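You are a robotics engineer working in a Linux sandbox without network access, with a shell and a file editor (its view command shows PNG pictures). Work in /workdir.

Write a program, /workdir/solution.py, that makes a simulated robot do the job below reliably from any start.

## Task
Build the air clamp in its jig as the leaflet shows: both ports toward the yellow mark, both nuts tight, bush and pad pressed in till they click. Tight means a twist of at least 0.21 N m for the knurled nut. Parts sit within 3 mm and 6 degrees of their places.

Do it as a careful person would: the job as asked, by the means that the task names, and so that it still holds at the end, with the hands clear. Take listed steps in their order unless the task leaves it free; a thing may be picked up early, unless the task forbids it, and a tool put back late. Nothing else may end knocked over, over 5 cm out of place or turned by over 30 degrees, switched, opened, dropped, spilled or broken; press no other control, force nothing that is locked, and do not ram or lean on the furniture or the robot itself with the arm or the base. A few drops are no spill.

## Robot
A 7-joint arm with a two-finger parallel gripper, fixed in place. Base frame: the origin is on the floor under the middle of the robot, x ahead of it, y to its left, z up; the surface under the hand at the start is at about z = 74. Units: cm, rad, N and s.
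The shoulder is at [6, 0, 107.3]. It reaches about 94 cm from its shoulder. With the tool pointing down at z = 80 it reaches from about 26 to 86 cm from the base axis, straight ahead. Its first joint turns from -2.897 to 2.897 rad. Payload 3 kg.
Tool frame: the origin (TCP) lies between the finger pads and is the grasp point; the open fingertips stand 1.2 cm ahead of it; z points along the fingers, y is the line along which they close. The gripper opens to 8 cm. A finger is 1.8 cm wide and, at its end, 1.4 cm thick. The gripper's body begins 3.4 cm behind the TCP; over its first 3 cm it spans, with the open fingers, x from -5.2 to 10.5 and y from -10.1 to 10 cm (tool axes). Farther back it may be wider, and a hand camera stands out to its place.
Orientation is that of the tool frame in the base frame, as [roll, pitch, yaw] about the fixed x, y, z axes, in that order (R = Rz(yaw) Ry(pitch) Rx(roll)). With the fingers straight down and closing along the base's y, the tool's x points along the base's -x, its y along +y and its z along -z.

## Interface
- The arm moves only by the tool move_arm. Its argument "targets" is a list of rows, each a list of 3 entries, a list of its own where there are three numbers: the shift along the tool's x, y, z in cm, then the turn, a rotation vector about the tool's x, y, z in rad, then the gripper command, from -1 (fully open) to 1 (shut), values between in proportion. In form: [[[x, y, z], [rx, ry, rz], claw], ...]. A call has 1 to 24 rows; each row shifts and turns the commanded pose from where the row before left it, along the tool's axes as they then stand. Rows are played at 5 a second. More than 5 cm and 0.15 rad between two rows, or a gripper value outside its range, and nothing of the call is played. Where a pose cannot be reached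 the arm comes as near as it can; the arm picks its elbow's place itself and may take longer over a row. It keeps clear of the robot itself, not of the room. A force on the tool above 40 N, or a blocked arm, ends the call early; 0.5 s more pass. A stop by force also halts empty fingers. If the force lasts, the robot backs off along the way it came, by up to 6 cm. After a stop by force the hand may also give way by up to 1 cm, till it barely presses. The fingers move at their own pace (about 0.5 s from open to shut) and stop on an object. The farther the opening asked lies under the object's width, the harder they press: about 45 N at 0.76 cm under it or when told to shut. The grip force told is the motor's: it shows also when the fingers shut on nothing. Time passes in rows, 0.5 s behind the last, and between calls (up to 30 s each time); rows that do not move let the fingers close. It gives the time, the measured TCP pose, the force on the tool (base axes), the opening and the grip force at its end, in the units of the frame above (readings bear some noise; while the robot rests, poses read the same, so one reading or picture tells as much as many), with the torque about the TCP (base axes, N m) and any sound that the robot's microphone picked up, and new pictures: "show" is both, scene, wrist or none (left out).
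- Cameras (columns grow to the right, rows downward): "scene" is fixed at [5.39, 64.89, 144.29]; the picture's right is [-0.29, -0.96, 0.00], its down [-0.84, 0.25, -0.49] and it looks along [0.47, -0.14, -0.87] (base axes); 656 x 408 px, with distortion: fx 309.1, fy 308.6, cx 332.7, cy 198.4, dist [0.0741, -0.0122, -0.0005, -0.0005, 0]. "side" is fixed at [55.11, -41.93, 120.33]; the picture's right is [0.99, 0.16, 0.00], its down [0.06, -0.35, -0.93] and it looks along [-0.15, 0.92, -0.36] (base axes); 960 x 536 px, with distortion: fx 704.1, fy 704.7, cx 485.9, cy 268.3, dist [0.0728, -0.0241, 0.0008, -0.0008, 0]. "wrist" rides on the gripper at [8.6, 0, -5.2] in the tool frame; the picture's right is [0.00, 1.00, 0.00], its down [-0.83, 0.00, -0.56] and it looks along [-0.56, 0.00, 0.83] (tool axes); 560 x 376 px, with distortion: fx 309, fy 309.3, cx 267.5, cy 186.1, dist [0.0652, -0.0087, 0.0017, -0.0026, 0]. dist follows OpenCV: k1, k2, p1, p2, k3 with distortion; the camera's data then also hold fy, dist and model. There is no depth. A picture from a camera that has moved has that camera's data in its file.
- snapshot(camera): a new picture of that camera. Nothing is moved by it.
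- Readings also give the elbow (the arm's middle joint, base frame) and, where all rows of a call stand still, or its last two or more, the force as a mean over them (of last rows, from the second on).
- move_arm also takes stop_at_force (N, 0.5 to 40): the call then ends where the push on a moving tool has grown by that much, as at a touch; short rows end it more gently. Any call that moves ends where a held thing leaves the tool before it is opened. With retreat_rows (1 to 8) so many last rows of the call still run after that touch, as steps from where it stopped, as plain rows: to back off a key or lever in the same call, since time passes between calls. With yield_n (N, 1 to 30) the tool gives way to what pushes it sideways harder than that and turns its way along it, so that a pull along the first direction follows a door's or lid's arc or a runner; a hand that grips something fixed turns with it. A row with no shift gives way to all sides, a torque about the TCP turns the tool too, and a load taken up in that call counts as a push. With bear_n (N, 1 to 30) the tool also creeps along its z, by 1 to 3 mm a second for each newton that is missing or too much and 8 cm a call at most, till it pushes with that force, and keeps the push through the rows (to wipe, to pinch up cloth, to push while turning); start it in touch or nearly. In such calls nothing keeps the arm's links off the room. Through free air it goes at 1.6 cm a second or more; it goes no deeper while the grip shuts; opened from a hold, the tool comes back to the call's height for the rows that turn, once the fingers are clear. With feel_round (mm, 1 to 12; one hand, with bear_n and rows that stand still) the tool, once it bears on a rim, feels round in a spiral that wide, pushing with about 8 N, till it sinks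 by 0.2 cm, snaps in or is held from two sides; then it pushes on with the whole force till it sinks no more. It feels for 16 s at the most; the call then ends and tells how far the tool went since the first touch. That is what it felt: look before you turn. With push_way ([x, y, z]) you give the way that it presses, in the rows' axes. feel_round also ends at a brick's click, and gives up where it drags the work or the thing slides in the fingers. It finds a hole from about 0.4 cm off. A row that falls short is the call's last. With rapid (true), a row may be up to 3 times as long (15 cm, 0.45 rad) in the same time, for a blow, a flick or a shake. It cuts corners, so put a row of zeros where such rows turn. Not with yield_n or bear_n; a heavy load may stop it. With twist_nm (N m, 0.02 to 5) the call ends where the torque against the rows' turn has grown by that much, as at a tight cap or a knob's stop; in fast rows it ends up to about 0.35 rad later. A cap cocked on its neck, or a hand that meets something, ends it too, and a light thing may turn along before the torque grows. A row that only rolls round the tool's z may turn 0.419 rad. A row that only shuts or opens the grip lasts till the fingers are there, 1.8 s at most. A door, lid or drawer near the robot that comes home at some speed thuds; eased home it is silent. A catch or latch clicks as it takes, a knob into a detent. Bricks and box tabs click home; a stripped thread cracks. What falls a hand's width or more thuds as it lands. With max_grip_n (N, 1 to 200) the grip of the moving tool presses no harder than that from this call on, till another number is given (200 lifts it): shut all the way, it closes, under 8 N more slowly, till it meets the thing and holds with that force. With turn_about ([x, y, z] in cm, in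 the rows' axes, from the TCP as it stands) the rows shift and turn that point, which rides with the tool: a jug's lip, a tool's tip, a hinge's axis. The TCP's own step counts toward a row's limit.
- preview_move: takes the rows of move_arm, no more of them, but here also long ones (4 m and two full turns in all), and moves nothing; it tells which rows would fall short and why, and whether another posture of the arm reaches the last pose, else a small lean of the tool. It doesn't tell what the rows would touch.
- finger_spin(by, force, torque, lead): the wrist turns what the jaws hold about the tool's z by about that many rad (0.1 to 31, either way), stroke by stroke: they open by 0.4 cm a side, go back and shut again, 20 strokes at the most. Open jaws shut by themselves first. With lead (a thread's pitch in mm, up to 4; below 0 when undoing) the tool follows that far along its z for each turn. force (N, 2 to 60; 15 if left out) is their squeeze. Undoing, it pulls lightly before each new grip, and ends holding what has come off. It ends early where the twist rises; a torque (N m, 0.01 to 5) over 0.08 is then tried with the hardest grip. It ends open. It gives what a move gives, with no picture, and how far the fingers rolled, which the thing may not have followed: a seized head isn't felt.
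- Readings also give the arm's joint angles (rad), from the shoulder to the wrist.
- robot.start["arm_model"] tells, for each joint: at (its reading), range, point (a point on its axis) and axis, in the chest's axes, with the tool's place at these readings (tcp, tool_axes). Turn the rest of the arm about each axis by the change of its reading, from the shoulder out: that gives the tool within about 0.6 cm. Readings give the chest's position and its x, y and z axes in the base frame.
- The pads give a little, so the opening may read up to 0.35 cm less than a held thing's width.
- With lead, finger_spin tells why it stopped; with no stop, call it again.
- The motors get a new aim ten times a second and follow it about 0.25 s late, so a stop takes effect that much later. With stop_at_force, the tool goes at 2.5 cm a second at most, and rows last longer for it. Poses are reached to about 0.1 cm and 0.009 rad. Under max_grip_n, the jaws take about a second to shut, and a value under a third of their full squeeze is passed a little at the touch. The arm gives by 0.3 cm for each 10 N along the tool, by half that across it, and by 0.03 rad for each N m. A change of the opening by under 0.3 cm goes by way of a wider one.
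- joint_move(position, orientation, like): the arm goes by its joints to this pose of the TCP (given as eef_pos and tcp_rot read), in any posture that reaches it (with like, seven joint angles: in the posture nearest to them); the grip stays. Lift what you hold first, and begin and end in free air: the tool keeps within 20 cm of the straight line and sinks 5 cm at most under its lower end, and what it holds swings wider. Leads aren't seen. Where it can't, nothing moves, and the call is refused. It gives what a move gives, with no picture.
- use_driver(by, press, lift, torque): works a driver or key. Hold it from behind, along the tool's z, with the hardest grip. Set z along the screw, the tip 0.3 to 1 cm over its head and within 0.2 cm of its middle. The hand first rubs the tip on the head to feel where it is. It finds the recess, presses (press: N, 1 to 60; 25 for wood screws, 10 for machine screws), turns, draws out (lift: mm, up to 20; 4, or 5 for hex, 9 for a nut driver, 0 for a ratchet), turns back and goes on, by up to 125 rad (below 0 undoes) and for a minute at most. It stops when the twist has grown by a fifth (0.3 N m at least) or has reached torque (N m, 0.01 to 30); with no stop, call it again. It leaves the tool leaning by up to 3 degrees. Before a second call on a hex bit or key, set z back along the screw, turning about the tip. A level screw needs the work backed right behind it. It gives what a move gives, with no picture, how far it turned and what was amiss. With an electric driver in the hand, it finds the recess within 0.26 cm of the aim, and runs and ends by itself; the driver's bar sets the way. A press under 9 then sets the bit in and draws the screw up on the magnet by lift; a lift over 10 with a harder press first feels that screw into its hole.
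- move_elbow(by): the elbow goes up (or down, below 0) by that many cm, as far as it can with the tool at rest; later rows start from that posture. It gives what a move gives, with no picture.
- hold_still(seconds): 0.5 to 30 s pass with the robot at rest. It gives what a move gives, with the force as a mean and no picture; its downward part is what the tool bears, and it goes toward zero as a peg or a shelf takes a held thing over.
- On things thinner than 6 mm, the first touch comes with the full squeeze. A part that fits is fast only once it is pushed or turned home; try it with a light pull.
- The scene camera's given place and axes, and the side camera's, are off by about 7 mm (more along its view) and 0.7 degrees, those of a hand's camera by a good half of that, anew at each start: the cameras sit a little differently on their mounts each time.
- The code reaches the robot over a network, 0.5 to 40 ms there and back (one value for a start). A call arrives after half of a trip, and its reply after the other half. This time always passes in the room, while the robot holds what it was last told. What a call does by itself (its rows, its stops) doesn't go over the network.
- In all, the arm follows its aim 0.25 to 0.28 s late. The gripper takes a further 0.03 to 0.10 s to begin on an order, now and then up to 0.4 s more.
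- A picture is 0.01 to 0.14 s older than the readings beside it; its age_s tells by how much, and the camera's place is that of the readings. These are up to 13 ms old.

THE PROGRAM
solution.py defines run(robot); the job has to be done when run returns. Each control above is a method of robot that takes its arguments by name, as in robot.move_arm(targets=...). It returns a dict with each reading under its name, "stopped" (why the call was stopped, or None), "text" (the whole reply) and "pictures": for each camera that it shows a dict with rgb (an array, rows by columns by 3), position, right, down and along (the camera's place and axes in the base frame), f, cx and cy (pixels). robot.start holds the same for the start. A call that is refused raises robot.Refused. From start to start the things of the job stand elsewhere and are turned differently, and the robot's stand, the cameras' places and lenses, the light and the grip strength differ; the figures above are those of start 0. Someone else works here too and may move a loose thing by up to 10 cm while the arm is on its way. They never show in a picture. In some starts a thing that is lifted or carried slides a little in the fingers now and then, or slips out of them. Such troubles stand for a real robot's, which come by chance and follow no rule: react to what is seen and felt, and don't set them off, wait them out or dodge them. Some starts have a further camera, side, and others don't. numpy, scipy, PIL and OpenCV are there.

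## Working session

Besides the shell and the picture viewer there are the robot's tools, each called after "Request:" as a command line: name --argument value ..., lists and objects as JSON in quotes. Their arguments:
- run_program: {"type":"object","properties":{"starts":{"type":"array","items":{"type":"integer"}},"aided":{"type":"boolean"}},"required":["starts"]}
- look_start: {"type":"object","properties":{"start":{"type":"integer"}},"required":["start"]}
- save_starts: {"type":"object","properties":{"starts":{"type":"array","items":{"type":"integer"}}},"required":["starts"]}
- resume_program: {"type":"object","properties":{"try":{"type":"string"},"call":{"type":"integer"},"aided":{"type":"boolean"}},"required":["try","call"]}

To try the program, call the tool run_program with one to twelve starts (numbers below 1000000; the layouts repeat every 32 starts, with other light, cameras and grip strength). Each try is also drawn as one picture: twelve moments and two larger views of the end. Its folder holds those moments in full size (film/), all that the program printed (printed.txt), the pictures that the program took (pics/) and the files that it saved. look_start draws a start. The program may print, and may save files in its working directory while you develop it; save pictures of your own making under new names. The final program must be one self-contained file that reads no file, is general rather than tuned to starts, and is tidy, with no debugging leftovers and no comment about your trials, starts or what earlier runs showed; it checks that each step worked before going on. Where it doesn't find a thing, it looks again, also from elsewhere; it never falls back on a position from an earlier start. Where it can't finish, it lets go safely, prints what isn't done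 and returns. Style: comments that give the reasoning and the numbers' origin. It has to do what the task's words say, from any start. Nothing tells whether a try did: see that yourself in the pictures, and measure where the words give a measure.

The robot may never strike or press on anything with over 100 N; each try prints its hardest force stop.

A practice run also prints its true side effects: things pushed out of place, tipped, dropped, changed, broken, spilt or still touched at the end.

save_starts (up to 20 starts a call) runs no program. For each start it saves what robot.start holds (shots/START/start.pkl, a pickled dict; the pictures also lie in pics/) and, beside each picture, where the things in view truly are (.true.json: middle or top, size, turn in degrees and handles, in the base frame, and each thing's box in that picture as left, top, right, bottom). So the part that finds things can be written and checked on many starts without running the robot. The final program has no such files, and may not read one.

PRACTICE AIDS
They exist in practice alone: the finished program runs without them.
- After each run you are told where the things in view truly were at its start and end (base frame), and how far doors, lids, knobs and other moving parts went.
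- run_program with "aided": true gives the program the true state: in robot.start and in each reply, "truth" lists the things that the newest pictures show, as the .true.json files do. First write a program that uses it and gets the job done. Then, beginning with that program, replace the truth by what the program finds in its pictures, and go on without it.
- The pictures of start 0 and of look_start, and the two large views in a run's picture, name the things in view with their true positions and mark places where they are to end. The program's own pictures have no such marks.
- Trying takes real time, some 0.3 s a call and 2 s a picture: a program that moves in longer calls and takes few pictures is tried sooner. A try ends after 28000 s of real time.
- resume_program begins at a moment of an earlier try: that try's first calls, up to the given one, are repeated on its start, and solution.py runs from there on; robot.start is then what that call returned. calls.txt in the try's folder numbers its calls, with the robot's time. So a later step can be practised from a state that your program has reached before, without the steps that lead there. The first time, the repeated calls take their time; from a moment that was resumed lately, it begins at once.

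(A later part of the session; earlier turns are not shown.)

```bash
cd /workdir; cat src/f_job.py
```

```text
# ------------------------------------------------------------------------------------ handling

KINDS = ["rear block", "front block", "barrel", "piston", "ring", "ring", "spacer", "bush", "nut", "nut",
         "pad", "holder"]
CLEAR_Z = 30.0                  # over the bench: the fingers then pass over leaflet and cabinet
PEGS, PEG_SEAT = (-2.2, 2.2), 1.8            # where the washers lie on their holder


class Worker:
    """Knows where the parts are; fetches, carries and puts them down."""

    def __init__(self, robot):
        self.robot, self.arm = robot, Arm(robot)
        self.bench_z, self.room, self.jig, self.held = BENCH_Z, None, None, None
        self.parts, self.wanted = [], list(KINDS)
        self.barred = []                             # tool poses that the arm could not get down to

    def loose(self, kind):
        return [part for part in self.parts if part.kind == kind and not part.fitted]

    def missing(self):
        kinds = list(self.wanted)
        for part in self.parts:
            if part.kind in kinds:
                kinds.remove(part.kind)
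        return kinds

    # ---- looking

    def look(self):
        return self.arm.view(self.held)

    def look_from(self, tool):
        """For views from high up; one that falls a little short does as well."""
        self.straighten(tool)
        stopped = self.arm.play(self.arm.swing(tool), look=True)
        if stopped and not self.arm.stuck:
            raise Trouble("stopped while looking round: " + stopped)
        self.arm.reckon()
        return self.look()

    def over(self, direction, radius, height=33.0):
        """Tipped back by 0.3 rad, the camera looks nearly straight down."""
        place = SHOULDER * (1, 1, 0) + polar(direction, radius) + UP * (self.bench_z + height)
        return Pose(place, tool_axes(direction, -0.3))

    def aimed_at(self, point, twist, lean, distance):
        """The tool pose that has the point in the middle of the picture, at this distance."""
        R = tool_axes(bearing(point) + twist, lean)
        camera = Pose(R=R) @ self.arm.mount.pose
        return Pose(point - distance * camera.R[:, 2] - camera.p, R)

    def overview(self, shift=0.0):
        """Seven overlapping views of the bench round the jig; `shift` gives other standpoints."""
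        middle = bearing(self.jig.pose.p) + 0.15 * shift
        return [self.look_from(self.over(middle + turn, radius - 5 * abs(shift))) for turn, radius in
                ((-0.5, 46), (0, 44), (0.5, 46), (0.45, 66), (0.15, 66), (-0.15, 66), (-0.45, 66))]

    def rise(self, height):
        """Straight up, to at least this height over the bench."""
        aim = self.arm.aim
        self.arm.play(self.arm.line(aim.shifted(UP * max(self.bench_z + height - aim.p[2], 0.0)), 2.5))

    def survey(self):
        """Finds the jig, calibrates the camera on it, then finds the parts and the bench's borders."""
        self.rise(36.0)
        start = bearing(self.arm.tool.p)
        for radius, turn in [(r, t) for r in (52, 64, 42) for t in (0.0, 0.5, -0.5, 1.0, -1.0, 1.5, -1.5)]:
            self.jig = find_jig(self.look_from(self.over(start + turn, radius, 36.0)), self.bench_z)
            if self.jig:
                break
        else:
            raise Trouble("the jig was not found")
        self.jig.fitted, self.parts = True, [self.jig]
        views = self.overview()
        # Seen with the hand turned all ways, the jig shows up the error of the camera's mount,
        # which is given as about 4 mm and 0.4 degrees.
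        close = [self.look_from(self.aimed_at(self.jig.pose.p + UP, *how)) for how in
                 ((-1.3, 0.0, 29), (0, -0.35, 26), (1.5, -0.1, 28), (3.0, -0.5, 26), (2.6, 0.05, 30))]
        fit([self.jig], close, freedom=(1, 1, 0.1, 0, 0, 0.2), search=16, radii=(4, 3, 3, 2, 1.5),
            mount_freedom=(0.4,) * 3 + (0.012,) * 3)
        views += close
        for _ in range(3):
            self.find_missing(views)
            fit(self.parts, views, self.parts, freedom=(1, 1, 0.05, 0, 0, 0.2), search=0, radii=(2, 2, 1.5, 1.5),
                mount_freedom=(0.2,) * 3 + (0.006,) * 3)
            self.parts = [part for part in self.parts if part.fitted or support(part, views, self.parts)[0] > 0.62]
            if not self.missing():
                break
        self.bench_z = float(np.median([part.pose.p[2] for part in self.parts]))
        for part in self.parts:
            part.pose.p[2] = self.bench_z
        self.room = Room(views, self.jig, self.parts)
        if self.missing():
            self.search()
        self.wanted += ["washer"] * len(PEGS)
        self.parts += [Part("washer", Pose(), peg) for peg in PEGS]
        self.follow_holder()

    def find_missing(self, views):
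        self.parts += find_parts(self.missing(), views, Plan(self.jig.pose.p, 50.0, 0.15), self.bench_z, self.parts)

    def follow_holder(self):
        """Black on black, the washers hardly show; they are where their holder's pegs are."""
        for part in self.loose("washer"):
            if part.peg:
                part.pose = self.loose("holder")[0].pose @ standing(part.peg, 0, PEG_SEAT)

    def check_pegs(self):
        """A washer may have dropped back onto a peg. Black on black, only 0.6 of its outline shows there."""
        holder = self.loose("holder")[0]
        views = list(self.views_of(holder.middle, 21.0))
        fit([holder], views, self.parts)
        for peg in set(PEGS) - {part.peg for part in self.parts}:
            washer = Part("washer", holder.pose @ standing(peg, 0, PEG_SEAT), peg)
            if "washer" in self.missing() and support(washer, views, self.parts)[0] > 0.42:
                self.parts.append(washer)

    def gone(self, part, views):
        """Whether a loose part's place is in plain view, and the part is not there."""
        if part.fitted or part.held or part.peg:
            return False
        score, seen = support(part, views, self.parts)
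        return seen > 0.7 and score < 0.3

    def floors(self):
        """The bench and the other level faces that a dropped part may lie on: (height, test for points)."""
        def over(part):
            return lambda points: (np.abs(part.pose.local(points)[..., :2]) < FACES[part.kind][:2]).all(-1)

        return [(self.bench_z, lambda points: self.room.inset(points) > 0.6)] + [
            (part.pose.p[2] + FACES[part.kind][2], over(part))
            for part in self.parts if part.kind in FACES and part.pose.tilt < ASKEW]

    def views_of(self, point, nearest, twists=(-1.0, 0.9, 2.8), leans=(0.0, -0.3, 0.3)):
        """Views of a point from about these sides, each from as near as the hand has room and a free sight."""
        spheres = self.obstacles()

        def suits(tool):
            return (reachable(tool) and clearance(tool, 8.0, spheres, self.bench_z) > 2.0
                    and not self.room.hides(point, (tool @ self.arm.mount.pose).p))

        for twist in twists:
            tools = (self.aimed_at(point, twist + off, lean, distance)
                     for distance, off, lean in product(np.arange(nearest, 50.0, 3.0), (0.0, 0.6, -0.6), leans))
            for tool in islice(filter(suits, tools), 1):
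                with suppress(Mishap):
                    self.travel(tool, 8.0)
                yield self.look()

    def examine(self, guess, again=True):
        """Finds out from close by whether a part is about there, and how it lies."""
        self.parts.append(guess)                     # the hand has to keep off it
        views = list(self.views_of(guess.middle, 20.0 + guess.shape.reach))
        self.parts.remove(guess)
        if guess.kind in RESTS:
            plan = Plan(guess.middle, 3.0 + guess.shape.reach, 0.15)
            places = stray_places(guess.kind, views, plan, self.floors(), self.parts)
            part = recognise(guess, places[:2], views, self.parts)
        else:
            part = recognise_block(guess, views, self.parts)
        if part and again and np.linalg.norm(part.middle - guess.middle) > 4.0 + guess.shape.reach:
            return self.examine(part, False)         # the views were aimed elsewhere and show it too poorly
        if part:
            self.parts.append(part)
        return part

    def search(self, near=None):
        """Looks for what has been moved or dropped: round `near`, all over the bench, on the jig, and again."""
        plan, tried = Plan(self.jig.pose.p, 50.0, 0.15), []
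        self.rise(CLEAR_Z)
        for shift in (None, 0.0, "jig", 1.0, -1.0)[near is None:]:
            if shift is None:
                radius = np.clip(apart(near, SHOULDER) - 6.0, 38.0, 66.0)
                views = [self.look_from(self.over(bearing(near) + side / radius, radius - back, CLEAR_Z))
                         for side, back in ((-11.0, 0.0), (0.0, 6.0), (11.0, 0.0))]
            elif shift == "jig":
                views = list(self.views_of(self.jig.pose.p + UP * 5.0, 30.0))
            else:
                views = self.overview(shift)
            self.parts = [part for part in self.parts if not self.gone(part, views)]
            self.parts += find_parts([kind for kind in self.missing() if kind not in RESTS], views, plan,
                                     self.bench_z, self.parts)
            if "washer" in self.missing() and self.loose("holder") and shift in (None, 0.0):
                self.check_pegs()
            for kind in [kind for kind in GRIPS if kind in self.missing()]:
                strays = stray_places(kind, views, plan, self.floors(), self.parts)
                guesses = find_parts([kind], views, plan, self.bench_z, self.parts)
                guesses += [Part(kind, Pose(place)) for place in strays]
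                fresh = (guess for guess in guesses if kind in self.missing()
                         and all(apart(guess.pose.p, place) > 1.5 for other, place in tried if other == kind))
                for guess in islice(fresh, 3):
                    tried.append((kind, guess.pose.p))
                    self.examine(guess)
            self.rise(CLEAR_Z)
            if not self.missing():
                return self.follow_holder()
        raise Trouble("not found: " + ", ".join(self.missing()))

    # ---- moving

    def obstacles(self, without=(), extra=()):
        """Spheres on everything that stands. The hand comes from above, so it cannot go under an overhang."""
        found = [self.room.spheres]
        for part in [*self.parts, *extra]:
            if not part.held and part not in without:
                drops = np.arange(0.0, max(part.floor - self.bench_z, 0.1), 1.3)
                found += [part.spheres(part.pose.shifted(-UP * drop)) for drop in drops]
        return np.vstack(found)

    def straighten(self, goal):
        """From a joint's end or a flipped wrist, rows may not find the way back; a joint move does."""
        arm = self.arm
        if arm.stuck or (arm.flipped and pointing(goal)[0] < 0.4):
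            self.rise(CLEAR_Z + 5.0)                 # it may sink by 5 cm on the way
            arm.unwind(self.bench_z + CLEAR_Z + 5.0)

    def route(self, goal):
        """The pose to rise to, and the swing from there to over the goal: as low as hand and load can pass."""
        aim, spheres = self.arm.aim, self.obstacles()

        def free(tool):
            gap = clearance(tool, 8.0, spheres, self.bench_z)
            if self.held:
                shape = self.held.shape
                body = np.c_[shape.low, shape.high].reshape(1, 6)
                gap = min(gap, box_gap(body, spheres_in(tool @ self.held.pose, spheres, 20.0)))
            return gap > 1.8

        z = max(min(aim.p[2], self.bench_z + 20.0), goal.p[2])
        while True:
            start = Pose([*aim.p[:2], max(z, aim.p[2])], aim.R)
            across = self.arm.swing(Pose([*goal.p[:2], z], goal.R), start)
            if z >= self.bench_z + CLEAR_Z or all(map(free, across)):
                return start, across
            z += 2.0

    def travel(self, goal, opening=None):
        """Up, round and down to the goal; a second time, from the plain posture, if the arm gets stuck."""
        arm = self.arm
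        for _ in range(2):
            self.straighten(goal)
            start, across = self.route(goal)
            stopped = arm.play(arm.line(start, 2.5), rest=1)
            if opening:                              # only now: lower down the fingers may lack the room
                arm.set_opening(opening)
            stopped = stopped or arm.play(across, rest=1)
            if not stopped:
                arm.raise_elbow()
                stopped = arm.play(arm.line(goal, 1.6), look=True)
            if not arm.stuck:
                break
        if stopped or arm.leaning:
            raise Mishap("stopped on the way: " + (stopped or "the arm touched something"))
        arm.reckon()

    # ---- taking

    def astray(self, part):
        """Whether a loose part has fallen over, or has landed on the jig or the clamp."""
        return not part.fitted and (part.pose.tilt > ASKEW or (part.floor > self.bench_z + 0.5 and not part.peg))

    def options(self, part, pose, play=None, without=(), extra=()):
        """The ways to get at the part at `pose`, {way: (merit, tool)}, with some parts left out or added."""
        spheres = self.obstacles([part, *without], extra)
        if pose is part.pose and self.astray(part) and part.kind in RESTS:
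            options = (drags if part.lodged else cross_grips)(part, spheres, self.bench_z)
        else:
            options = grip_options(part, pose, play or GRIPS[part.kind].play, spheres, self.bench_z)
        return {key: (merit, tool) for key, (merit, tool) in options.items()
                if not any(tool.resembles(other) for other in self.barred)}

    def movable(self):
        return [part for part in self.parts if part.kind in GRIPS and not (part.fitted or self.astray(part))]

    def make_room(self, part, pose, play=None):
        """As `options`; loose parts that leave the hand no way are first moved aside."""
        def gap(tool, other, there):
            return clearance(tool, GRIPS[part.kind].width + 1.6, other.spheres(there), -np.inf)

        for _ in range(3):
            options = self.options(part, pose, play)
            if options:
                return options
            movable = [other for other in self.movable() if other is not part]
            ways = sorted(self.options(part, pose, play, movable).values(), key=lambda way: -way[0])
            if not ways:
                break
            _, tool = min(ways, key=lambda way: sum(gap(way[1], other, other.pose) < 0.5 for other in movable))
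            for other in movable:
                if gap(tool, other, other.pose) < 0.5:
                    self.restage(other, lambda there, _: gap(tool, other, there) > 2.5)
        raise Trouble("there is no room for the hand at the " + part.kind)

    def restage(self, part, suits):
        """Carries a part to the roomiest place for which suits(pose, ways to hold it there) holds."""
        take = self.options(part, part.pose)
        turns = (0.0,) if GRIPS[part.kind].turns is None else (0.0, np.pi, np.pi / 2, -np.pi / 2)
        for place, turn in product(self.free_places(part)[:40], turns):
            pose = standing(*place, bearing(place) + turn)
            there = self.options(part, pose)
            pairs = pairings(take, there)
            if pairs and suits(pose, there):
                self.pick(part, pairs[0][1])
                return self.set_down(pose, pairs[0][2])
        raise Trouble("there is no place to put the " + part.kind)

    def stand_up(self, part):
        """Puts a stray part on the bench, tipped toward upright; one that lies upside down needs this twice."""
        part.lodged = not self.options(part, part.pose, None, self.movable())
        if part.lodged:
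            return self.dislodge(part)
        holds = [(merit, tool.inverse() @ part.pose) for merit, tool in self.make_room(part, part.pose).values()]
        hold, pose, tool = landing(part, holds, self.free_places(part)[:12], self.obstacles([part]), self.bench_z)
        self.pick(part, part.pose @ hold.inverse())
        self.set_down(pose, tool)
        self.settle(part)

    def dislodge(self, part):
        """Draws a part that no grip gets at off whatever it leans on, and finds it again."""
        arm = self.arm
        (_, *stroke), (_, tool) = max(self.make_room(part, part.pose).items(), key=lambda option: option[1][0])
        self.travel(tool.shifted(UP * 5.0), 0.1)
        arm.feel(tool.shifted(UP * 0.5), 4.0)
        arm.feel(tool.shifted(-UP * 0.6), 3.0, 0.8)
        arm.play(arm.line(arm.aim.shifted(stroke), 0.2), bear_n=3.0, push_way=(-UP @ tool.R).tolist())
        if arm.stuck:
            self.barred.append(tool)
        arm.feel(arm.aim.shifted(UP * 5.0), 10.0)
        self.parts.remove(part)
        self.search(part.middle)

    def settle(self, part):
        """Let go askew, a block drops flat. A round part may drop either way or roll, so it is looked at anew."""
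        if part.kind not in RESTS:
            part.pose = standing(*part.pose.p[:2], self.bench_z, part.pose.yaw)
            return
        self.parts.remove(part)
        tilt = min(RESTS[part.kind], key=lambda rest: abs(rest - part.pose.tilt))
        if not self.examine(resting(part.kind, np.r_[part.middle[:2], self.bench_z], tilt, part.azimuth)):
            self.search(part.pose.p)

    def fetch(self, kind, put):
        """Takes a loose part in one of the ways that `put` offers; returns the tool pose for putting it.

        Where no way of holding it suits both places, it is first set down somewhere roomier.
        """
        def as_good(_, there):
            return any(there[key][0] > put[key][0] - 0.3 for key in put if key in there)

        for _ in range(3):
            takes = [(part, self.options(part, part.pose)) for part in self.loose(kind)]
            choices = [(*pair, part) for part, take in takes for pair in pairings(take, put)[:1]]
            if choices:
                _, take, tool, part = max(choices, key=lambda choice: choice[0])
                self.pick(part, take)
                return tool
            part, take = max(takes, key=lambda entry: len(entry[1]))
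            if take:
                self.restage(part, as_good)
            else:
                self.make_room(part, part.pose)
        raise Trouble("there is no way to carry the " + kind)

    def free_places(self, part):
        """Places on the bench in easy reach and well inside its borders, the roomiest first."""
        spheres, middle = self.obstacles([part]), bearing(self.jig.pose.p)
        places = [SHOULDER * (1, 1, 0) + polar(middle + turn, radius) + UP * self.bench_z
                  for turn in np.arange(-0.6, 0.61, 0.08) for radius in range(42, 70, 4)]
        room = [min(np.hypot(*(spheres[:, :2] - place[:2]).T).min(), self.room.inset(place) - 2.0, 12.0)
                - 0.03 * apart(place, part.world(self.arm.tool).p) for place in places]
        return [places[k] for k in np.argsort(room)[::-1]]

    def locate(self, part, views, search):
        """Refits a part that is about to be taken, and makes sure that it is there."""
        shown = self.loose("holder")[0] if part.peg else part
        refit(shown, views, self.parts, ON_BENCH, search)
        if support(shown, views[-1:], self.parts)[0] < 0.35:
            self.parts.remove(shown)
            raise Mishap("the " + shown.kind + " is not where it was")
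        self.follow_holder()

    def pick(self, part, tool):
        """Looks from 7 cm up and again between the open fingers; then grips, lifts and measures the hold."""
        arm, grip = self.arm, GRIPS[part.kind]
        offset = part.pose.inverse() @ tool.shifted(-0.22 * UP * bool(part.peg))     # room for a deeper grip
        self.travel(tool.shifted(UP * 7.0), grip.width + 2 * grip.play)
        views = [self.look()]
        self.locate(part, views, 10)
        goal = part.pose @ offset
        if arm.feel(goal, 6.0, look=True) or arm.leaning:
            if arm.tool.p[2] > goal.p[2] + 0.3 or arm.leaning:
                self.barred.append(goal)
                raise Mishap("the arm touched something on its way to the " + part.kind)
            offset = part.pose.inverse() @ Pose([*goal.p[:2], arm.tool.p[2] + 0.05], goal.R)
        views.append(self.look())
        self.locate(part, views, 0)
        arm.trim(lambda: (part.pose @ offset).p - arm.tool.p, 0.1)
        arm.claw = 1.0
        arm.play([], rest=3)
        if not -0.45 < arm.opening - grip.width < 0.2:           # the pads give by up to 0.35
            arm.set_opening(grip.width + 2 * grip.play)
            arm.play([], rest=3)
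            self.parts.remove(part)
            raise Mishap("the fingers missed the " + part.kind)
        part.pose, part.held, part.peg, self.held = arm.tool.inverse() @ part.pose, True, None, part
        arm.play(arm.line(arm.aim.shifted(UP * 3.0), 1.0), look=True)
        self.measure_held(self.look())

    def holding(self):
        return self.arm.opening > GRIPS[self.held.kind].width - 0.6

    def measure_held(self, view):
        """One picture tells little of depth and tilt, so these are kept unless the part has plainly slid."""
        part, before = self.held, self.held.pose
        if not self.holding():
            raise Mishap("the " + part.kind + " slipped out")
        score = refit(part, [view], self.parts, (0.3, 0.3, 0.3, 0.1, 0.1, 0.05), 16)
        slid, part.pose = part.pose, before
        cock = 0.1 * (part.kind == "washer")         # the closing pads tilt and lift it by that much, harmlessly
        fit([part], [view], self.parts, (0.1, 0.1, cock, 0.01 + cock, 0.01 + cock, 0.01), search=8)
        gain = score - support(part, [view], self.parts)[0]
        # The fit's depth is good to 1.6 % of the distance; into the fingers a part hardly ever slides.
        slide = -before.local(slid.p)[2] / np.linalg.norm(before.p - view.mount.pose.p)
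        if gain > (0.15 if -0.022 < slide < 0.016 else -0.03):
            part.pose = slid
        view.carried = [Part(part.kind, part.world(view.tool))]
        if (before.inverse() @ part.pose).tilt > 0.1 + cock / 2:
            raise Mishap("the " + part.kind + " has tipped in the fingers")

    # ---- putting

    def tool_for(self, pose, planned):
        """The tool pose near the planned one that brings the held part to this pose."""
        part = self.held
        if GRIPS[part.kind].turns is None:           # a round part may be turned any way
            axis = (planned @ part.pose).R[:, 2]
            pose = Pose(pose.p, rotation(np.cross(axis, pose.R[:, 2])) @ (planned @ part.pose).R)
        return pose @ part.pose.inverse()

    def height(self):
        """Of the held part's underside."""
        return self.held.world(self.arm.tool).p[2]

    def lower(self, z, force=6.0, speed=1.2):
        """Lowers the held part by feel until its underside is at z; True if it touched before."""
        return self.arm.feel(self.arm.aim.shifted(UP * (z - self.height())), force, speed, rest=2)

    def let_go(self, pose, play=0.3):
        """Takes the load off the part, opens the fingers and rises; the part is then at about `pose`."""
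        arm, part = self.arm, self.held
        if arm.aim.p[2] < arm.tool.p[2] - 0.12:
            arm.play([Pose([*arm.aim.p[:2], arm.tool.p[2]], arm.aim.R)], rest=1)
        arm.set_opening(GRIPS[part.kind].width + 2 * play)
        arm.play([], rest=2)
        part.pose, part.held, self.held = pose, False, None
        if arm.feel(arm.aim.shifted(UP * 5.0), 10.0, look=True):
            raise Mishap("the hand caught on something as it left the " + part.kind)

    def set_down(self, pose, planned):
        """Puts the held part on the bench."""
        self.travel(self.tool_for(pose.shifted(UP * 2.0), planned))
        self.measure_held(self.look())
        sink = tips_height(self.arm.tool) - self.bench_z         # the fingertips may reach below the part
        self.lower(max(pose.p[2] - 0.4, self.height() - sink), 4.0)
        self.let_go(Pose([*self.held.world(self.arm.tool).p[:2], pose.p[2]], pose.R), 0.5)

    def empty_hand(self):
        """Puts down what the hand still holds; what has slipped out counts as missing."""
        arm, part = self.arm, self.held
        arm.play([], rest=3)
        if part and self.holding():
            places = self.free_places(part)[:12]
            _, pose, tool = landing(part, [(0.0, part.pose)], places, self.obstacles(), self.bench_z)
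            self.set_down(pose, tool)
            self.settle(part)
        elif part:
            self.parts.remove(part)
            self.held = None

    def recover(self):
        """After a mishap: empties the hand, finds out anew where things are and stands up what has fallen."""
        near = self.arm.tool.p
        self.empty_hand()
        self.search(near)
        for _ in range(12):                          # a wedged ring comes out by only 5 mm or so at a time
            fallen = [part for part in self.parts if part.kind in GRIPS and self.astray(part)]
            if not fallen:
                return
            self.stand_up(fallen[0])
        raise Trouble("a fallen part does not stay upright")
```

```bash
cd /workdir; grep -n "attempt front block" runs/041_start141/log.txt; sed -n 300,336p runs/041_start141/log.txt | sed 's/aim\[.*//; s/  */ /g' | cut -c1-170
```

```text
308:> attempt front block @141
> confirm ring 
 fit v59/1 ring (0.05 0.02 82.01 | yaw 0.0 tilt 0.0 0.0) d[0.03 0.03 0.01] sup 1.00/0.15 
 tint ring 1 True (3, 0.67)
 #139 t357 move_arm 3 -> 0.01 0.07 96.21 F[0. 0. 1.] op 3.62 
 #140 t358 move_arm 7 -> -0.47 1.69 96.28 F[-0. 0. 0.] op 7.98 
 #141 t360 move_arm 4 {'show': 'wrist'} -> -0.46 1.69 96.28 F[0. 0. 1.] op 7.98 
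 fit v60/2 ring (0.06 0.02 82.02 | yaw 0.0 tilt 0.0 0.0) d[ 0.01 -0.01 0.01] sup 0.83/0.57 
 tint ring 2 True (11, 0.91)
> attempt front block @141
> make_room front block 0.25 
< make_room 
> pick front block 
 #142 t361 move_arm 2 -> -0.47 1.69 96.28 F[-0. -0. 0.] op 7.98 
 #143 t364 move_arm 10 -> 27.35 6.27 94.12 F[-1. 0. 0.] op 6.22 
 #144 t366 move_arm 10 {'show': 'wrist'} -> 27.13 6.20 83.35 F[-0. -1. -1.] op 6.22 
 fit v61/1 front block (26.47 9.44 74.00 | yaw -79.1 tilt 0.0 0.0) d[0. 0.08 0. ] sup 0.99/1.00 
 #145 t371 move_arm 21 {'stop_at_force': 6.0, 'show': 'wrist'} -> 27.01 6.30 76.20 F[-0. -0. 0.] op 6.22 
 fit v62/2 front block (26.47 9.44 74.00 | yaw -79.2 tilt 0.0 0.0) d[-0. 0. 0.] sup 0.90/0.59 
 #146 t372 move_arm 3 -> 27.01 6.31 76.21 F[-0. 0. 0.] op 4.99 
 #147 t374 move_arm 7 {'show': 'wrist'} -> 27.02 6.49 79.26 F[ 1. 0. -3.] op 4.99 
 fit v63/1 front block (26.40 9.57 77.07 | yaw -79.2 tilt -0.1 0.2) d[ 0.02 0.08 -0.04] sup 1.00/0.49 hand [-2.37 0.02 3.01]
 fit v63/1 front block (26.39 9.65 77.04 | yaw -79.4 tilt -0.1 0.0) d[-0.05 0.07 0.01] sup 0.92/0.50 hand [-2.44 0.01 3.06]
< pick held (26.39 9.65 77.04 | yaw -79.4 tilt -0.1 0.0) 
> line_up 94.01 rear block 
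 #148 t376 move_arm 8 -> 27.05 6.53 96.20 F[ 0. 0. -3.] op 4.99 
 #149 t380 move_arm 14 -> 3.02 -0.02 96.17 F[-1. -1. -3.] op 4.99 
 #150 t381 move_arm 4 {'show': 'wrist'} -> 3.04 -0.02 96.15 F[ 1. -0. -2.] op 4.99 
 fit v64/1 front block (-0.33 0.34 94.05 | yaw -0.9 tilt 1.3 -0.3) d[-0.18 -0.39 -0.08] sup 0.43/0.46 hand [-2.62 -0.38 2.98]
 fit v64/1 front block (-0.08 1.31 94.19 | yaw -19.2 tilt 1.8 -0.8) d[-0.08 0.07 -0.13] sup 0.34/0.34 hand [-2.42 -1.34 2.77]
 fit v64/1 front block (-0.16 1.05 94.25 | yaw -14.2 tilt 1.5 -2.9) d[-0.07 0.08 -0.19] sup 0.39/0.38 hand [-2.51 -1.09 2.74]
 fit v64/1 front block (-0.09 0.84 94.19 | yaw -10.3 tilt 1.0 -2.6) d[ 0.1 0.03 -0.18] sup 0.50/0.38 hand [-2.43 -0.88 2.78]
 fit v64/1 front block (0.02 0.58 94.04 | yaw -6.8 tilt -0.9 -2.3) d[ 0.3 0.03 -0.08] sup 0.73/0.46 hand [-2.28 -0.62 2.89]
 fit v64/1 front block (-0.38 0.17 94.17 | yaw -1.0 tilt 2.8 -0.4) d[-0.08 0.17 -0.1 ] sup 0.50/0.40 hand [-2.7 -0.2 2.88]
 fit v64/1 front block (-0.19 -0.20 93.82 | yaw 3.2 tilt -2.2 -0.0) d[0.22 0.27 0.17] sup 0.39/0.58 hand [-2.42 0.16 3.16]
 fit v64/1 front block (-0.27 -0.53 94.07 | yaw 7.8 tilt 0.1 1.2) d[ 0.07 0.33 -0.03] sup 0.44/0.42 hand [-2.57 0.5 2.95]
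 fit v64/1 front block (-0.39 -0.55 94.09 | yaw 12.4 tilt 1.6 -0.7) d[-0.08 0.08 -0.01] sup 0.21/0.40 hand [-2.69 0.52 2.97]
 fit v64/1 front block (-0.41 -0.76 94.09 | yaw 17.7 tilt 2.1 -0.5) d[-0.14 0.02 -0. ] sup 0.17/0.43 hand [-2.71 0.72 2.97]
```

```bash
cd /workdir; cat src/b_vision.py
```

```text
# -------------------------------------------------------------------------------------- vision

FAINT_EDGE = 0.035        # contrast per pixel (bench = 1) that stands clear of grain and soft shadows
CLEAR_EDGE = 0.12         # from this contrast on an edge counts in full


class Mount:
    """Where the wrist camera sits on the tool; shared by all views, so calibrating updates them."""

    def __init__(self, reading):
        picture = reading["pictures"]["wrist"]
        axes = np.c_[picture["right"], picture["down"], picture["along"]]
        camera = Pose(picture["position"], Rotation.from_matrix(axes).as_matrix())
        self.pose = tool_pose(reading).inverse() @ camera


def tool_pose(reading):
    return Pose(reading["eef_pos"], Rotation.from_euler("xyz", reading["tcp_rot"]).as_matrix())


class View:
    """One wrist picture with the tool's pose at that moment."""

    def __init__(self, reading, mount, held=None):
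        picture = reading["pictures"]["wrist"]
        self.mount, self.tool = mount, tool_pose(reading)
        self.carried = [Part(held.kind, held.world(self.tool))] if held else []
        self.fingers = Shape(blank_boxes=finger_boxes(reading["opening"]))
        self.focal = np.array([picture["f"], picture["fy"]])
        self.centre = np.array([picture["cx"], picture["cy"]])
        self.distortion = picture["dist"]
        image = cv2.GaussianBlur(picture["rgb"].astype(np.float32), (0, 0), 0.6)
        # Most of the brighter pixels show the grey bench: they set white balance and exposure.
        sample = image[::4, ::4].reshape(-1, 3)
        level = sample.sum(1)
        bench = np.median(sample[level >= np.percentile(level, 55)], axis=0)
        self.image = image / bench.astype(np.float32)
        self.size = np.array(image.shape[1::-1])
        # The colour structure tensor: squared contrast per pixel across any direction.
        gx, gy = (cv2.Sobel(self.image, -1, *order) / 8 for order in ((1, 0), (0, 1)))
        self.tensor = np.dstack([(gx * gx).sum(2), (gx * gy).sum(2), (gy * gy).sum(2)])

    @property
    def camera(self):
        return self.tool @ self.mount.pose

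    def project(self, points):
        """Pixels of base-frame points; what lies behind or far beside the camera goes off-picture."""
        q = self.camera.local(points)
        depth = np.maximum(q[..., 2], 1e-3)
        x, y = np.clip(q[..., 0] / depth, -1.6, 1.6), np.clip(q[..., 1] / depth, -1.6, 1.6)
        k1, k2, p1, p2, _ = self.distortion
        r2 = x * x + y * y
        radial = 1 + k1 * r2 + k2 * r2 * r2
        bent = np.stack([x * radial + 2 * p1 * x * y + p2 * (r2 + 2 * x * x),
                         y * radial + 2 * p2 * x * y + p1 * (r2 + 2 * y * y)], -1)
        return bent * self.focal + self.centre

    def onto(self, pixels, z):
        """Where the rays through these pixels meet the level plane at height z."""
        camera = self.camera
        ideal = cv2.undistortPoints(((pixels - self.centre) / self.focal)[:, None], np.eye(3),
                                    np.array(self.distortion))[:, 0]
        rays = np.c_[ideal, np.ones(len(ideal))] @ camera.R.T
        return camera.p + rays * ((z - camera.p[2]) / np.minimum(rays[:, 2], -0.05))[:, None]

    @cached_property
    def edge_pixels(self):
        """The picture's edges: pixels, directions along them and weights."""
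        xx, xy, yy = np.moveaxis(self.tensor, -1, 0)
        angle = 0.5 * np.arctan2(2 * xy, xx - yy)
        contrast = np.sqrt((xx + yy + np.hypot(xx - yy, 2 * xy)) / 2)
        dx, dy = ((1000 * contrast * f(angle)).astype(np.int16) for f in (np.cos, np.sin))
        v, u = np.nonzero(cv2.Canny(dx, dy, 1000 * FAINT_EDGE, 1500 * FAINT_EDGE, L2gradient=True))
        along = np.c_[-np.sin(angle[v, u]), np.cos(angle[v, u])]
        return np.c_[u, v].astype(float), along, np.minimum(contrast[v, u] / CLEAR_EDGE, 1.0)

    @cached_property
    def edge_tints(self):
        """For each colour, which of the edge pixels have it within two pixels."""
        u, v = self.edge_pixels[0].astype(int).T
        return {name: cv2.dilate(mask.astype(np.uint8), np.ones((5, 5), np.uint8))[v, u] > 0
                for name, mask in colours(self.image).items()}

    def edges_on(self, z):
        """The edges as if they lay at height z: places, unit normals and weighted lengths."""
        pixels, along, weight = self.edge_pixels
        places = self.onto(pixels, z)[:, :2]
        steps = self.onto(pixels + along, z)[:, :2] - places
        length = np.linalg.norm(steps, axis=1)
        near = length < 0.35                         # farther off, a pixel is too coarse to tell
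        return places[near], (steps[:, ::-1] * (-1, 1) / length[:, None])[near], (weight * length)[near]

    def patches(self, colour, z, gap):
        """Middle, length, width and direction of each patch of a colour, laid at height z."""
        kernel = cv2.getStructuringElement(cv2.MORPH_ELLIPSE, (gap, gap))
        mask = cv2.morphologyEx(colours(self.image)[colour].astype(np.uint8), cv2.MORPH_CLOSE, kernel)
        for contour in cv2.findContours(mask, cv2.RETR_EXTERNAL, cv2.CHAIN_APPROX_NONE)[0]:
            if len(contour) > 12:
                outline = self.onto(contour[:, 0].astype(float), z)[:, :2].astype(np.float32)
                middle, (a, b), angle = cv2.minAreaRect(outline)
                yield np.array(middle), max(a, b), min(a, b), np.radians(angle) + (a < b) * np.pi / 2

    def best_shift(self, pixels, normals, reach):
        """The shift, of up to `reach` pixels, that puts most of an outline on edges."""
        steps = np.arange(-reach, reach + 1)
        shifts = np.stack(np.meshgrid(steps, steps), -1).reshape(-1, 2)
        at = np.clip(np.rint(pixels).astype(int) + shifts[:, None], 0, self.size - 1)
        nx, ny = normals.T
        across = (self.tensor[at[..., 1], at[..., 0]] * np.c_[nx * nx, 2 * nx * ny, ny * ny]).sum(2)
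        merit = np.tanh(np.sqrt(np.abs(across)) / CLEAR_EDGE).mean(1)
        return shifts[np.argmax(merit - 0.04 * (shifts ** 2).sum(1) / reach ** 2)]

    def inside(self, pixels, margin=4):
        return ((pixels > margin) & (pixels < self.size - 1 - margin)).all(-1)

    def screens(self, part, others):
        """What may hide the part: the others, and whatever else the hand held at the time."""
        return [other for other in others if other is not part and not other.held] + self.carried * (not part.held)

    def clear(self, points, others=()):
        """Which points are in the picture and hidden neither by the fingers nor by other parts."""
        eye = self.camera.p
        shown = self.inside(self.project(points))
        if not shown.any():
            return shown
        shown &= ~self.fingers.hides(self.tool.local(points), self.tool.local(eye))
        rays = points - eye
        rays /= np.linalg.norm(rays, axis=1)[:, None]
        for other in others:
            pose = other.world(self.tool)
            middle = pose.apply(other.shape.middle) - eye
            if (middle @ middle - (rays @ middle) ** 2).min() < (other.shape.reach + 0.3) ** 2:
                shown &= ~other.shape.hides(pose.local(points), pose.local(eye))
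        return shown

    def sample(self, pixels, mode=cv2.INTER_LINEAR):
        grid = np.asarray(pixels, np.float32).reshape(len(pixels), -1, 2)
        values = cv2.remap(self.image, grid[..., 0], grid[..., 1], mode, borderMode=cv2.BORDER_REPLICATE)
        return values.reshape(*np.shape(pixels)[:-1], 3)

    def edge_offsets(self, pixels, normals, radius):
        """Distance along each normal to the likeliest edge within `radius` pixels, and its contrast."""
        step = 0.5
        t = np.arange(-radius - 1.0, radius + 1.01, step)
        line = pixels[:, None] + t[None, :, None] * normals[:, None]
        profile = self.sample(line, cv2.INTER_CUBIC)
        slope, t = np.linalg.norm(profile[:, 2:] - profile[:, :-2], axis=2), t[1:-1]
        peak = (slope[:, 1:-1] >= slope[:, :-2]) & (slope[:, 1:-1] > slope[:, 2:])
        merit = np.sqrt(slope[:, 1:-1]) * peak * np.exp(-0.8 * (t[1:-1] / radius) ** 2)
        rows, k = np.arange(len(pixels)), merit.argmax(1) + 1
        a, b, c = slope[rows, k - 1], slope[rows, k], slope[rows, k + 1]
        offset = t[k] + step * np.clip(0.5 * (a - c) / (a - 2 * b + c - 1e-9), -1, 1)
        return offset, b * peak[rows, k - 1]


ON_BENCH = (1.0, 1.0, 0, 0, 0, 0.2)          # how free a fit is in x, y, z and the turns about them
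PROPPED = (0.5, 0.5, 0.5, 0.3, 0.3, 0.3)


class Match:
    """A part's visible edge points in one view, and how far the picture's edges lie from them."""

    def __init__(self, part, view, others, radius, search=0):
        pose, camera = part.world(view.tool), view.camera
        points, tangents = part.shape.edges(pose.local(camera.p))
        points, tangents = pose.apply(points), tangents @ pose.R.T
        shown = view.clear(points, view.screens(part, others))
        self.share = shown.mean() if len(shown) else 0.0
        self.count = int(shown.sum())
        self.points = points[shown]
        if not self.count:
            return
        self.pixels = view.project(self.points)
        along = view.project(self.points + 0.01 * tangents[shown]) - self.pixels
        normals = along[:, ::-1] * (-1, 1) / (np.linalg.norm(along, axis=1)[:, None] + 1e-12)
        shift = view.best_shift(self.pixels, normals, search) if search else np.zeros(2)
        self.offset, contrast = view.edge_offsets(self.pixels + shift, normals, radius)
        self.offset += normals @ shift
        self.found = contrast > FAINT_EDGE
        self.weight = self.found * np.minimum(contrast / CLEAR_EDGE, 1.0)
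        # Pixels moved along the normal for each cm that a point moves in the base frame.
        q = camera.local(self.points)
        flat = normals * view.focal / q[:, 2:]
        self.gradient = np.c_[flat, -(flat * q[:, :2]).sum(1) / q[:, 2]] @ camera.R.T

    def jacobian(self, frame, origin):
        """Pixels per unit of a twist about `origin`, given in the axes `frame`."""
        return np.c_[self.gradient @ frame, np.cross(self.points - origin, self.gradient) @ frame]


def fit(parts, views, others=(), freedom=ON_BENCH, search=6, radii=(3, 3, 2, 1.5, 1.5), mount_freedom=None):
    """Moves the parts until their outlines lie on the pictures' edges (robust Gauss-Newton).

    `freedom` is the spread expected about the first guess; 0 holds that coordinate. In the first
    round each outline is sought as a whole within `search` pixels, so that it cannot settle on a
    neighbouring edge. With `mount_freedom` the camera's mount is fitted along with the parts.
    """
    spread = np.concatenate([freedom] * len(parts) + [mount_freedom or (0,) * 6]).astype(float)
    free, moved = np.flatnonzero(spread), np.zeros(len(spread))
    for radius in radii:
        blocks, offsets, weights = [], [], []
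        for k, part in enumerate(parts):
            for view in views:
                match = Match(part, view, others, radius, search)
                if match.count < 6:
                    continue
                block = np.zeros((match.count, len(spread)))
                # A held part moves along its own axes and turns about the TCP; any other in the base's axes.
                frame = (part.world(view.tool).R, view.tool.p) if part.held else (np.eye(3), part.pose.p)
                block[:, 6 * k:6 * k + 6] = match.jacobian(*frame)
                block[:, -6:] = -match.jacobian(view.tool.R, view.camera.p)
                blocks.append(block[:, free])
                offsets.append(match.offset)
                weights.append(match.weight)
        if not blocks:
            return
        J, offset, weight = np.vstack(blocks), np.concatenate(offsets), np.concatenate(weights)
        # Neighbouring edge points share their errors, so each counts as if it were 1.5 px unsure.
        prior, step = (1.5 / spread[free]) ** 2, np.zeros(len(free))
        for scale in (radius + 2 * search, radius + search / 2, radius / 2, radius / 3, radius / 3):
            w = weight / (1 + ((offset - J @ step) / scale) ** 2) ** 2
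            step = np.linalg.solve(J.T @ (J * w[:, None]) + np.diag(prior),
                                   J.T @ (w * offset) - prior * moved[free])
        twists = np.zeros(len(spread))
        twists[free] = step
        moved, search = moved + twists, 0
        for k, part in enumerate(parts):
            twist = twists[6 * k:6 * k + 6]
            if part.held:
                part.pose = Pose().nudged((twist.reshape(2, 3) @ part.pose.R.T).ravel()) @ part.pose
            else:
                part.pose = part.pose.nudged(twist)
        views[0].mount.pose = views[0].mount.pose.nudged(twists[-6:])


def tally(part, views, others=()):
    """Outline points that the pictures bear out, those looked for, and the share of it that is in view."""
    hits = count = seen = 0
    for view in views:
        # One pixel may be off, or at close range the 0.7 mm that the outlines are good to.
        slack = np.clip(0.07 * view.focal[0] / np.linalg.norm(part.world(view.tool).p - view.camera.p), 1.0, 2.0)
        match = Match(part, view, others, slack + 1.0)
        if match.count:
            hits += (match.found & (np.abs(match.offset) < slack)).sum()
            count += match.count
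            seen = max(seen, match.share)
    return hits, count, seen


def support(part, views, others=()):
    """Share of the part's visible outline that the pictures bear out, and how much of it is in view.

    Glare and shadow take up to a third of a true outline, and stray edges can fake about a third;
    the thresholds on this share lie between the two.
    """
    hits, count, seen = tally(part, views, others)
    return hits / max(count, 1), seen


def refit(part, views, others, freedom, search):
    """Fits a part that may have been disturbed, and returns its support.

    A fit finds only what is near, so a large part that fits badly is tried from further off as well:
    a block turned about its upright or tipped between the pads, any of them slid along its axis in the hand.
    """
    def trial(guess):
        part.pose = guess
        fit([part], views, others, freedom, search)
        return support(part, views, others)[0], part.pose

    pivot, upright = Pose() if part.held else Pose(part.pose.p), part.pose.R[:, 2]
    turn, tip, slide = np.r_[0, 0, 0, 0.08 * upright], np.r_[0, 0, 0, 0, 0.08, 0], np.r_[0.3 * upright, 0, 0, 0]
    block, large = part.kind not in RESTS, bool(part.shape.reach > 3.0)
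    steps = [turn] * block + [tip] * (block and part.held) + [slide] * (large and part.held)
    best = trial(part.pose)
    for step in steps * 2:
        if best[0] < 0.75:
            guesses = [pivot.nudged(k * step) @ pivot.inverse() @ best[1] for k in range(-4, 5)]
            best = max(best, *map(trial, guesses), key=lambda entry: entry[0])
    score, part.pose = best
    return score


class Plan:
    """A square grid on the bench."""

    def __init__(self, middle, half, cell):
        self.cell, self.corner, self.size = cell, np.array(middle[:2], float) - half, int(2 * half / cell)
        self.xy = self.corner + cell * np.stack(np.meshgrid(*[np.arange(self.size)] * 2), -1)

    def cells(self, points):
        """Rows and columns of the points; those outside go to the border."""
        index = np.clip(np.rint((points[..., :2] - self.corner) / self.cell), 0, self.size - 1).astype(int)
        return index[..., 1], index[..., 0]

    def at(self, z, stride=1):
        xy = self.xy[::stride, ::stride]
        return np.dstack([xy, np.full(xy.shape[:2], z)])

    def peaks(self, votes, views, z, blur):
        """The places with the most votes for each view that shows them, best first: (votes, x, y)."""
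        cover = 0.7 + sum(view.inside(view.project(self.at(z, 8)), 0).astype(np.float32) for view in views)
        votes[[0, -1]] = votes[:, [0, -1]] = 0
        score = cv2.GaussianBlur(votes, (0, 0), blur / self.cell) / cv2.resize(cover, votes.shape)
        rows, columns = np.nonzero((score > 0) & (score == cv2.dilate(score, np.ones((9, 9), np.uint8))))
        return sorted(zip(score[rows, columns], *self.xy[rows, columns].T), reverse=True)


def colours(image):
    """Masks of the job's colours in a white-balanced picture, by ratios that shading leaves alone."""
    r, g, b = np.moveaxis(image + 0.02, -1, 0)
    yellowish = (r < 1.45 * g) & (r > 0.95 * g) & (g > 1.28 * b)
    return {
        "blue": (b > 1.45 * r) & (b > 1.08 * g),
        "red": (r > 2.1 * g) & (g < 1.45 * b),
        "orange": (r > 1.45 * g) & (g > 1.45 * b),
        "yellow": yellowish & (g > 1.65 * b),        # green to blue is 2.1 for the mark and 1.4 for brass
        "brass": yellowish & (g <= 1.65 * b),
        "black": np.maximum(np.maximum(r, g), b) < 0.36,
    }


def find_jig(view, bench_z):
    """The jig, if this view shows it: a yellow strip of the mark's size with the fences beside it."""
    best, best_score = None, 0.5
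    for middle, length, width, angle in view.patches("yellow", bench_z + PLATE, 5):
        if not (4.5 < length < 7.5 and 0.9 < width < 2.6):
            continue
        for yaw in (angle + side + off for side in (0, np.pi) for off in (-0.07, 0, 0.07)):
            jig = Part("jig", standing(*(middle + polar(yaw + np.pi / 2, 4.96)[:2]), bench_z, yaw))
            fit([jig], [view], freedom=(1, 1, 0.7, 0, 0, 0.2), radii=(4, 4, 3, 2, 1.5))
            score, seen = support(jig, [view])
            if score > best_score and seen > 0.6:
                best, best_score = jig, score
    return best


def rim_candidates(kind, views, plan, bench_z, count):
    """Places where the views agree on circles like this part's level rims (a Hough vote)."""
    _, _, bore, radius, _, top, chamfer = SHAPES[kind].tubes[0 if kind == "piston" else -1]
    rims = [radius - chamfer / 2] + [bore + chamfer / 2] * bool(bore)
    votes = np.zeros((plan.size, plan.size), np.float32)
    for view in views:
        places, normals, lengths = view.edges_on(bench_z + top)
        for r in rims:
            for side in (-1, 1):
                np.add.at(votes, plan.cells(places + side * r * normals), lengths / r)
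    return [Part(kind, standing(x, y, bench_z)) for _, x, y in plan.peaks(votes, views, bench_z + top, 0.16)[:count]]


def patch_candidates(kind, views, bench_z):
    """Patches of the colour and about the size of a block or of the washers' holder."""
    x0, x1, y0, y1, _, top = SHAPES[kind].boxes[0]
    tried = []
    for view in views:
        for gap in (3, 11):                          # the wider one bridges a tie rod in front
            for middle, length, width, angle in view.patches(TINT[kind], bench_z + top, gap):
                sized = -0.9 < length - (x1 - x0) < 2.5 and -0.9 < width - (y1 - y0) < 2.5
                if sized and all(apart(middle, other) > 0.5 for other in tried):
                    tried.append(middle)
                    yield Part(kind, standing(*middle, bench_z, angle))


TINT = {"rear block": "blue", "front block": "blue", "holder": "black", "ring": "orange", "pad": "red",
        "washer": "black", "nut": "brass", "bush": "brass", "spacer": None, "barrel": None, "piston": None}


def spots_of(part):
    """Points that show the part's colour from any side: on a block's top, or deep in a round part's body."""
    if len(part.shape.boxes):
        _, x1, _, y1, _, z = part.shape.boxes[0]
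        return part.pose.apply([(x * x1, y * y1, z) for x in (-0.85, -0.55, 0.55, 0.85) for y in (-0.75, 0.75)])
    _, _, bore, radius, z0, z1, _ = part.shape.tubes[0 if part.kind == "piston" else -1]
    ring = [polar(k * np.pi / 6, (max(bore, 0.5) + radius) / 2) for k in range(12)]
    return part.pose.apply(ring + UP * (z0 + z1) / 2)


def tinted(part, views, others=()):
    """Whether a part at rest has its kind's colour; glare may whiten metal in some of the views."""
    spots = spots_of(part)
    found = [view.sample(view.project(spots[shown])) for view in views
             if (shown := view.clear(spots, view.screens(part, others))).any()]
    if not found:
        return False
    shares = {name: mask.mean() for name, mask in colours(np.vstack(found)).items()}
    if TINT[part.kind]:
        return shares[TINT[part.kind]] > 0.3
    return sum(shares.values()) < 0.25


def embedded(part, known):
    """Whether a guess runs through a known part: then it has been fitted to that part's edges."""
    spots = spots_of(part)
    return any(other.shape.hides(local := other.pose.local(spots), local + 0.001, own=True).any() for other in known)


def find_port(block, views, others):
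    """Turns the block's pose round if the port's blue collar shows more at its +y than at its -y."""
    middle = block.shape.boxes[1, 4:].mean()
    collar = np.array([[(0.55 * np.cos(a), y, middle + 0.55 * np.sin(a)) for y in np.linspace(3.85, 4.3, 5)]
                       for a in np.linspace(0.6, np.pi - 0.6, 7)])
    evidence = 0.0
    for side in (-1, 1):
        levels = []
        for view in views:
            pose, eye = block.world(view.tool), view.camera.p
            points = pose.apply(collar * (1, side, 1))
            # Where the block lies before or behind the spot, its own blue would be taken for a collar.
            beyond = pose.local(points[:, 0] + 0.2 * (points[:, 0] - eye))
            body = Shape(blank_boxes=block.shape.boxes[:1] + (-0.2, 0.2) * 3)
            shown = view.clear(points[:, 2], view.screens(block, others))
            shown &= ~body.hides(beyond, pose.local(eye))
            if shown.sum() > 2:
                r, _, b = np.moveaxis(view.sample(view.project(points[shown])), -1, 0)
                levels.append(((b - r) / (b + r + 0.1)).max(1).mean())
        evidence -= side * (np.median(levels) - 0.06 if levels else 0.0)
    if evidence < 0:
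        block.pose = block.pose @ standing(0, 0, 0, np.pi)


def find_parts(kinds, views, plan, bench_z, known, least=0.55):
    """One part for each entry of `kinds`, as far as the views show them; best borne out first."""
    scored = []
    for kind in set(kinds):
        if len(SHAPES[kind].boxes):
            candidates = patch_candidates(kind, views, bench_z)
        else:
            candidates = rim_candidates(kind, views, plan, bench_z, 8)
        for part in candidates:
            near = [view for view in views if view.inside(view.project(part.pose.p), -20)]
            if any(overlap(part, other) for other in known) or not tinted(part, near, known):
                continue
            fit([part], near, known, search=8 if len(part.shape.boxes) else 0)
            score, seen = support(part, near, known)
            if score > least and seen > 0.6 and tinted(part, near, known):
                scored.append((score, part))
    found, wanted = [], list(kinds)
    for _, part in sorted(scored, key=lambda entry: -entry[0]):
        if part.kind in wanted and not any(overlap(part, other) for other in [*known, *found]):
            wanted.remove(part.kind)
            found.append(part)
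            if part.kind.endswith("block"):
                find_port(part, views, [*known, *found])
    return found


def overlap(a, b):
    """Whether either part's middle lies within the other's footprint."""
    def within(part, point):
        return (np.abs(part.pose.local(point) - part.shape.middle) < (part.shape.high - part.shape.low) / 2)[:2].all()
    return not (a.held or b.held) and (within(a, b.pose.p) or within(b, a.pose.p))


def stray_places(kind, views, plan, floors, known):
    """Places on the level floors where edges gather that no known part explains, the likeliest first."""
    shape, found = SHAPES[kind], []
    if TINT[kind] not in (None, "black"):            # a bright colour stands out in front of anything else
        known = [other for other in known if TINT.get(other.kind) == TINT[kind]]
    for floor, allowed in floors:
        z = floor + min(shape.high[0], shape.high[2])            # about the height of its outline, however it lies
        votes = np.zeros((plan.size, plan.size), np.float32)
        for view in views:
            pixels, _, weights = view.edge_pixels
            tints = view.edge_tints                  # the yellow mark and its lettering are no part
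            weights = weights * ~tints["yellow"] * tints.get(TINT[kind], True)
            points = view.onto(pixels, z)
            stray = view.clear(view.onto(pixels, floor + 0.15), known) & allowed(points)
            lengths = weights * np.linalg.norm(points - view.camera.p, axis=1)
            np.add.at(votes, plan.cells(points[stray]), lengths[stray])
        found += [(*peak, floor) for peak in plan.peaks(votes, views, z, 0.5 * shape.reach)[:9]]
    return [np.array(peak[1:]) for peak in sorted(found, reverse=True)]


def resting(kind, place, tilt, azimuth):
    return Part(kind, SHAPES[kind].laid(place, turn_z(azimuth) @ rotation([0.0, tilt, 0.0])))


def tilted_guesses(kind, places, tilts):
    """The part at each place and tilt; turned in steps that move its ends by about 8 mm."""
    count = int(8 * SHAPES[kind].reach)
    return [resting(kind, place, tilt, 2 * np.pi * k / count)
            for place in places for tilt in tilts for k in range(1 if tilt in (0, OVER) else count)]


def best_guess(guesses, views, known, freedom):
    """Fits the guesses; returns the best and the share of its outline that the close views bear out.

    Points borne out count for it and the others against it: by their share alone, a guess that
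    leaves out a bore which is plain to see would do as well as the right one.
    """
    def merit(part):
        hits, count, seen = tally(part, views, known)
        return 2 * hits - count if seen > 0.55 else -np.inf

    for part in guesses:
        fit([part], views, known, (2, 2, 0, 0, 0, 0.3), search=int(6 + 3 * part.shape.reach), radii=(4, 3))
    guesses = sorted(guesses, key=merit)[-8:]
    for part in guesses * 2:
        fit([part], views, known, freedom, search=3)
    likely = [part for part in guesses
              if merit(part) > 0 and tinted(part, views, known) and not embedded(part, known)]
    best = max(likely, key=merit, default=None)
    return best, support(best, views, known)[0] if best else 0.0


def recognise_block(guess, views, known):
    """The block near a guess, if it lies about the right way up on whatever it has landed on."""
    tilts = [(0, 0, 0), (0.35, 0, 0), (-0.35, 0, 0), (0, 0.2, 0), (0, -0.2, 0)]
    guesses = [Part(guess.kind, patch.pose @ Pose(R=rotation(tilt))) for rise in (0.5, 1.7)
               for patch in patch_candidates(guess.kind, views, guess.pose.p[2] + rise)
               for tilt in tilts if apart(patch.pose.p, guess.pose.p) < 6.0]
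    block, score = best_guess(guesses, views, known, PROPPED)
    if score < 0.6:
        return None
    find_port(block, views, known)
    return block


def recognise(guess, places, views, known):
    """The round part near a guess or at one of the places: at rest on its floor, or else propped on something."""
    kind = guess.kind
    part, score = best_guess([guess] + tilted_guesses(kind, places, RESTS[kind]), views, known, ON_BENCH)
    if score < 0.8:
        tilts = np.arange(0.5, max(RESTS[kind]), 0.55)
        guesses = tilted_guesses(kind, places, tilts) + ([Part(kind, part.pose)] if part else [])
        propped, better = best_guess(guesses, views, known, PROPPED)
        if better > max(score + 0.1, 0.65):          # with more freedom it has to fit plainly better
            return propped
    needed = 0.66 if TINT[kind] == "black" else 0.55             # a shadow is black too, and has an outline
    return part if score > needed else None
```

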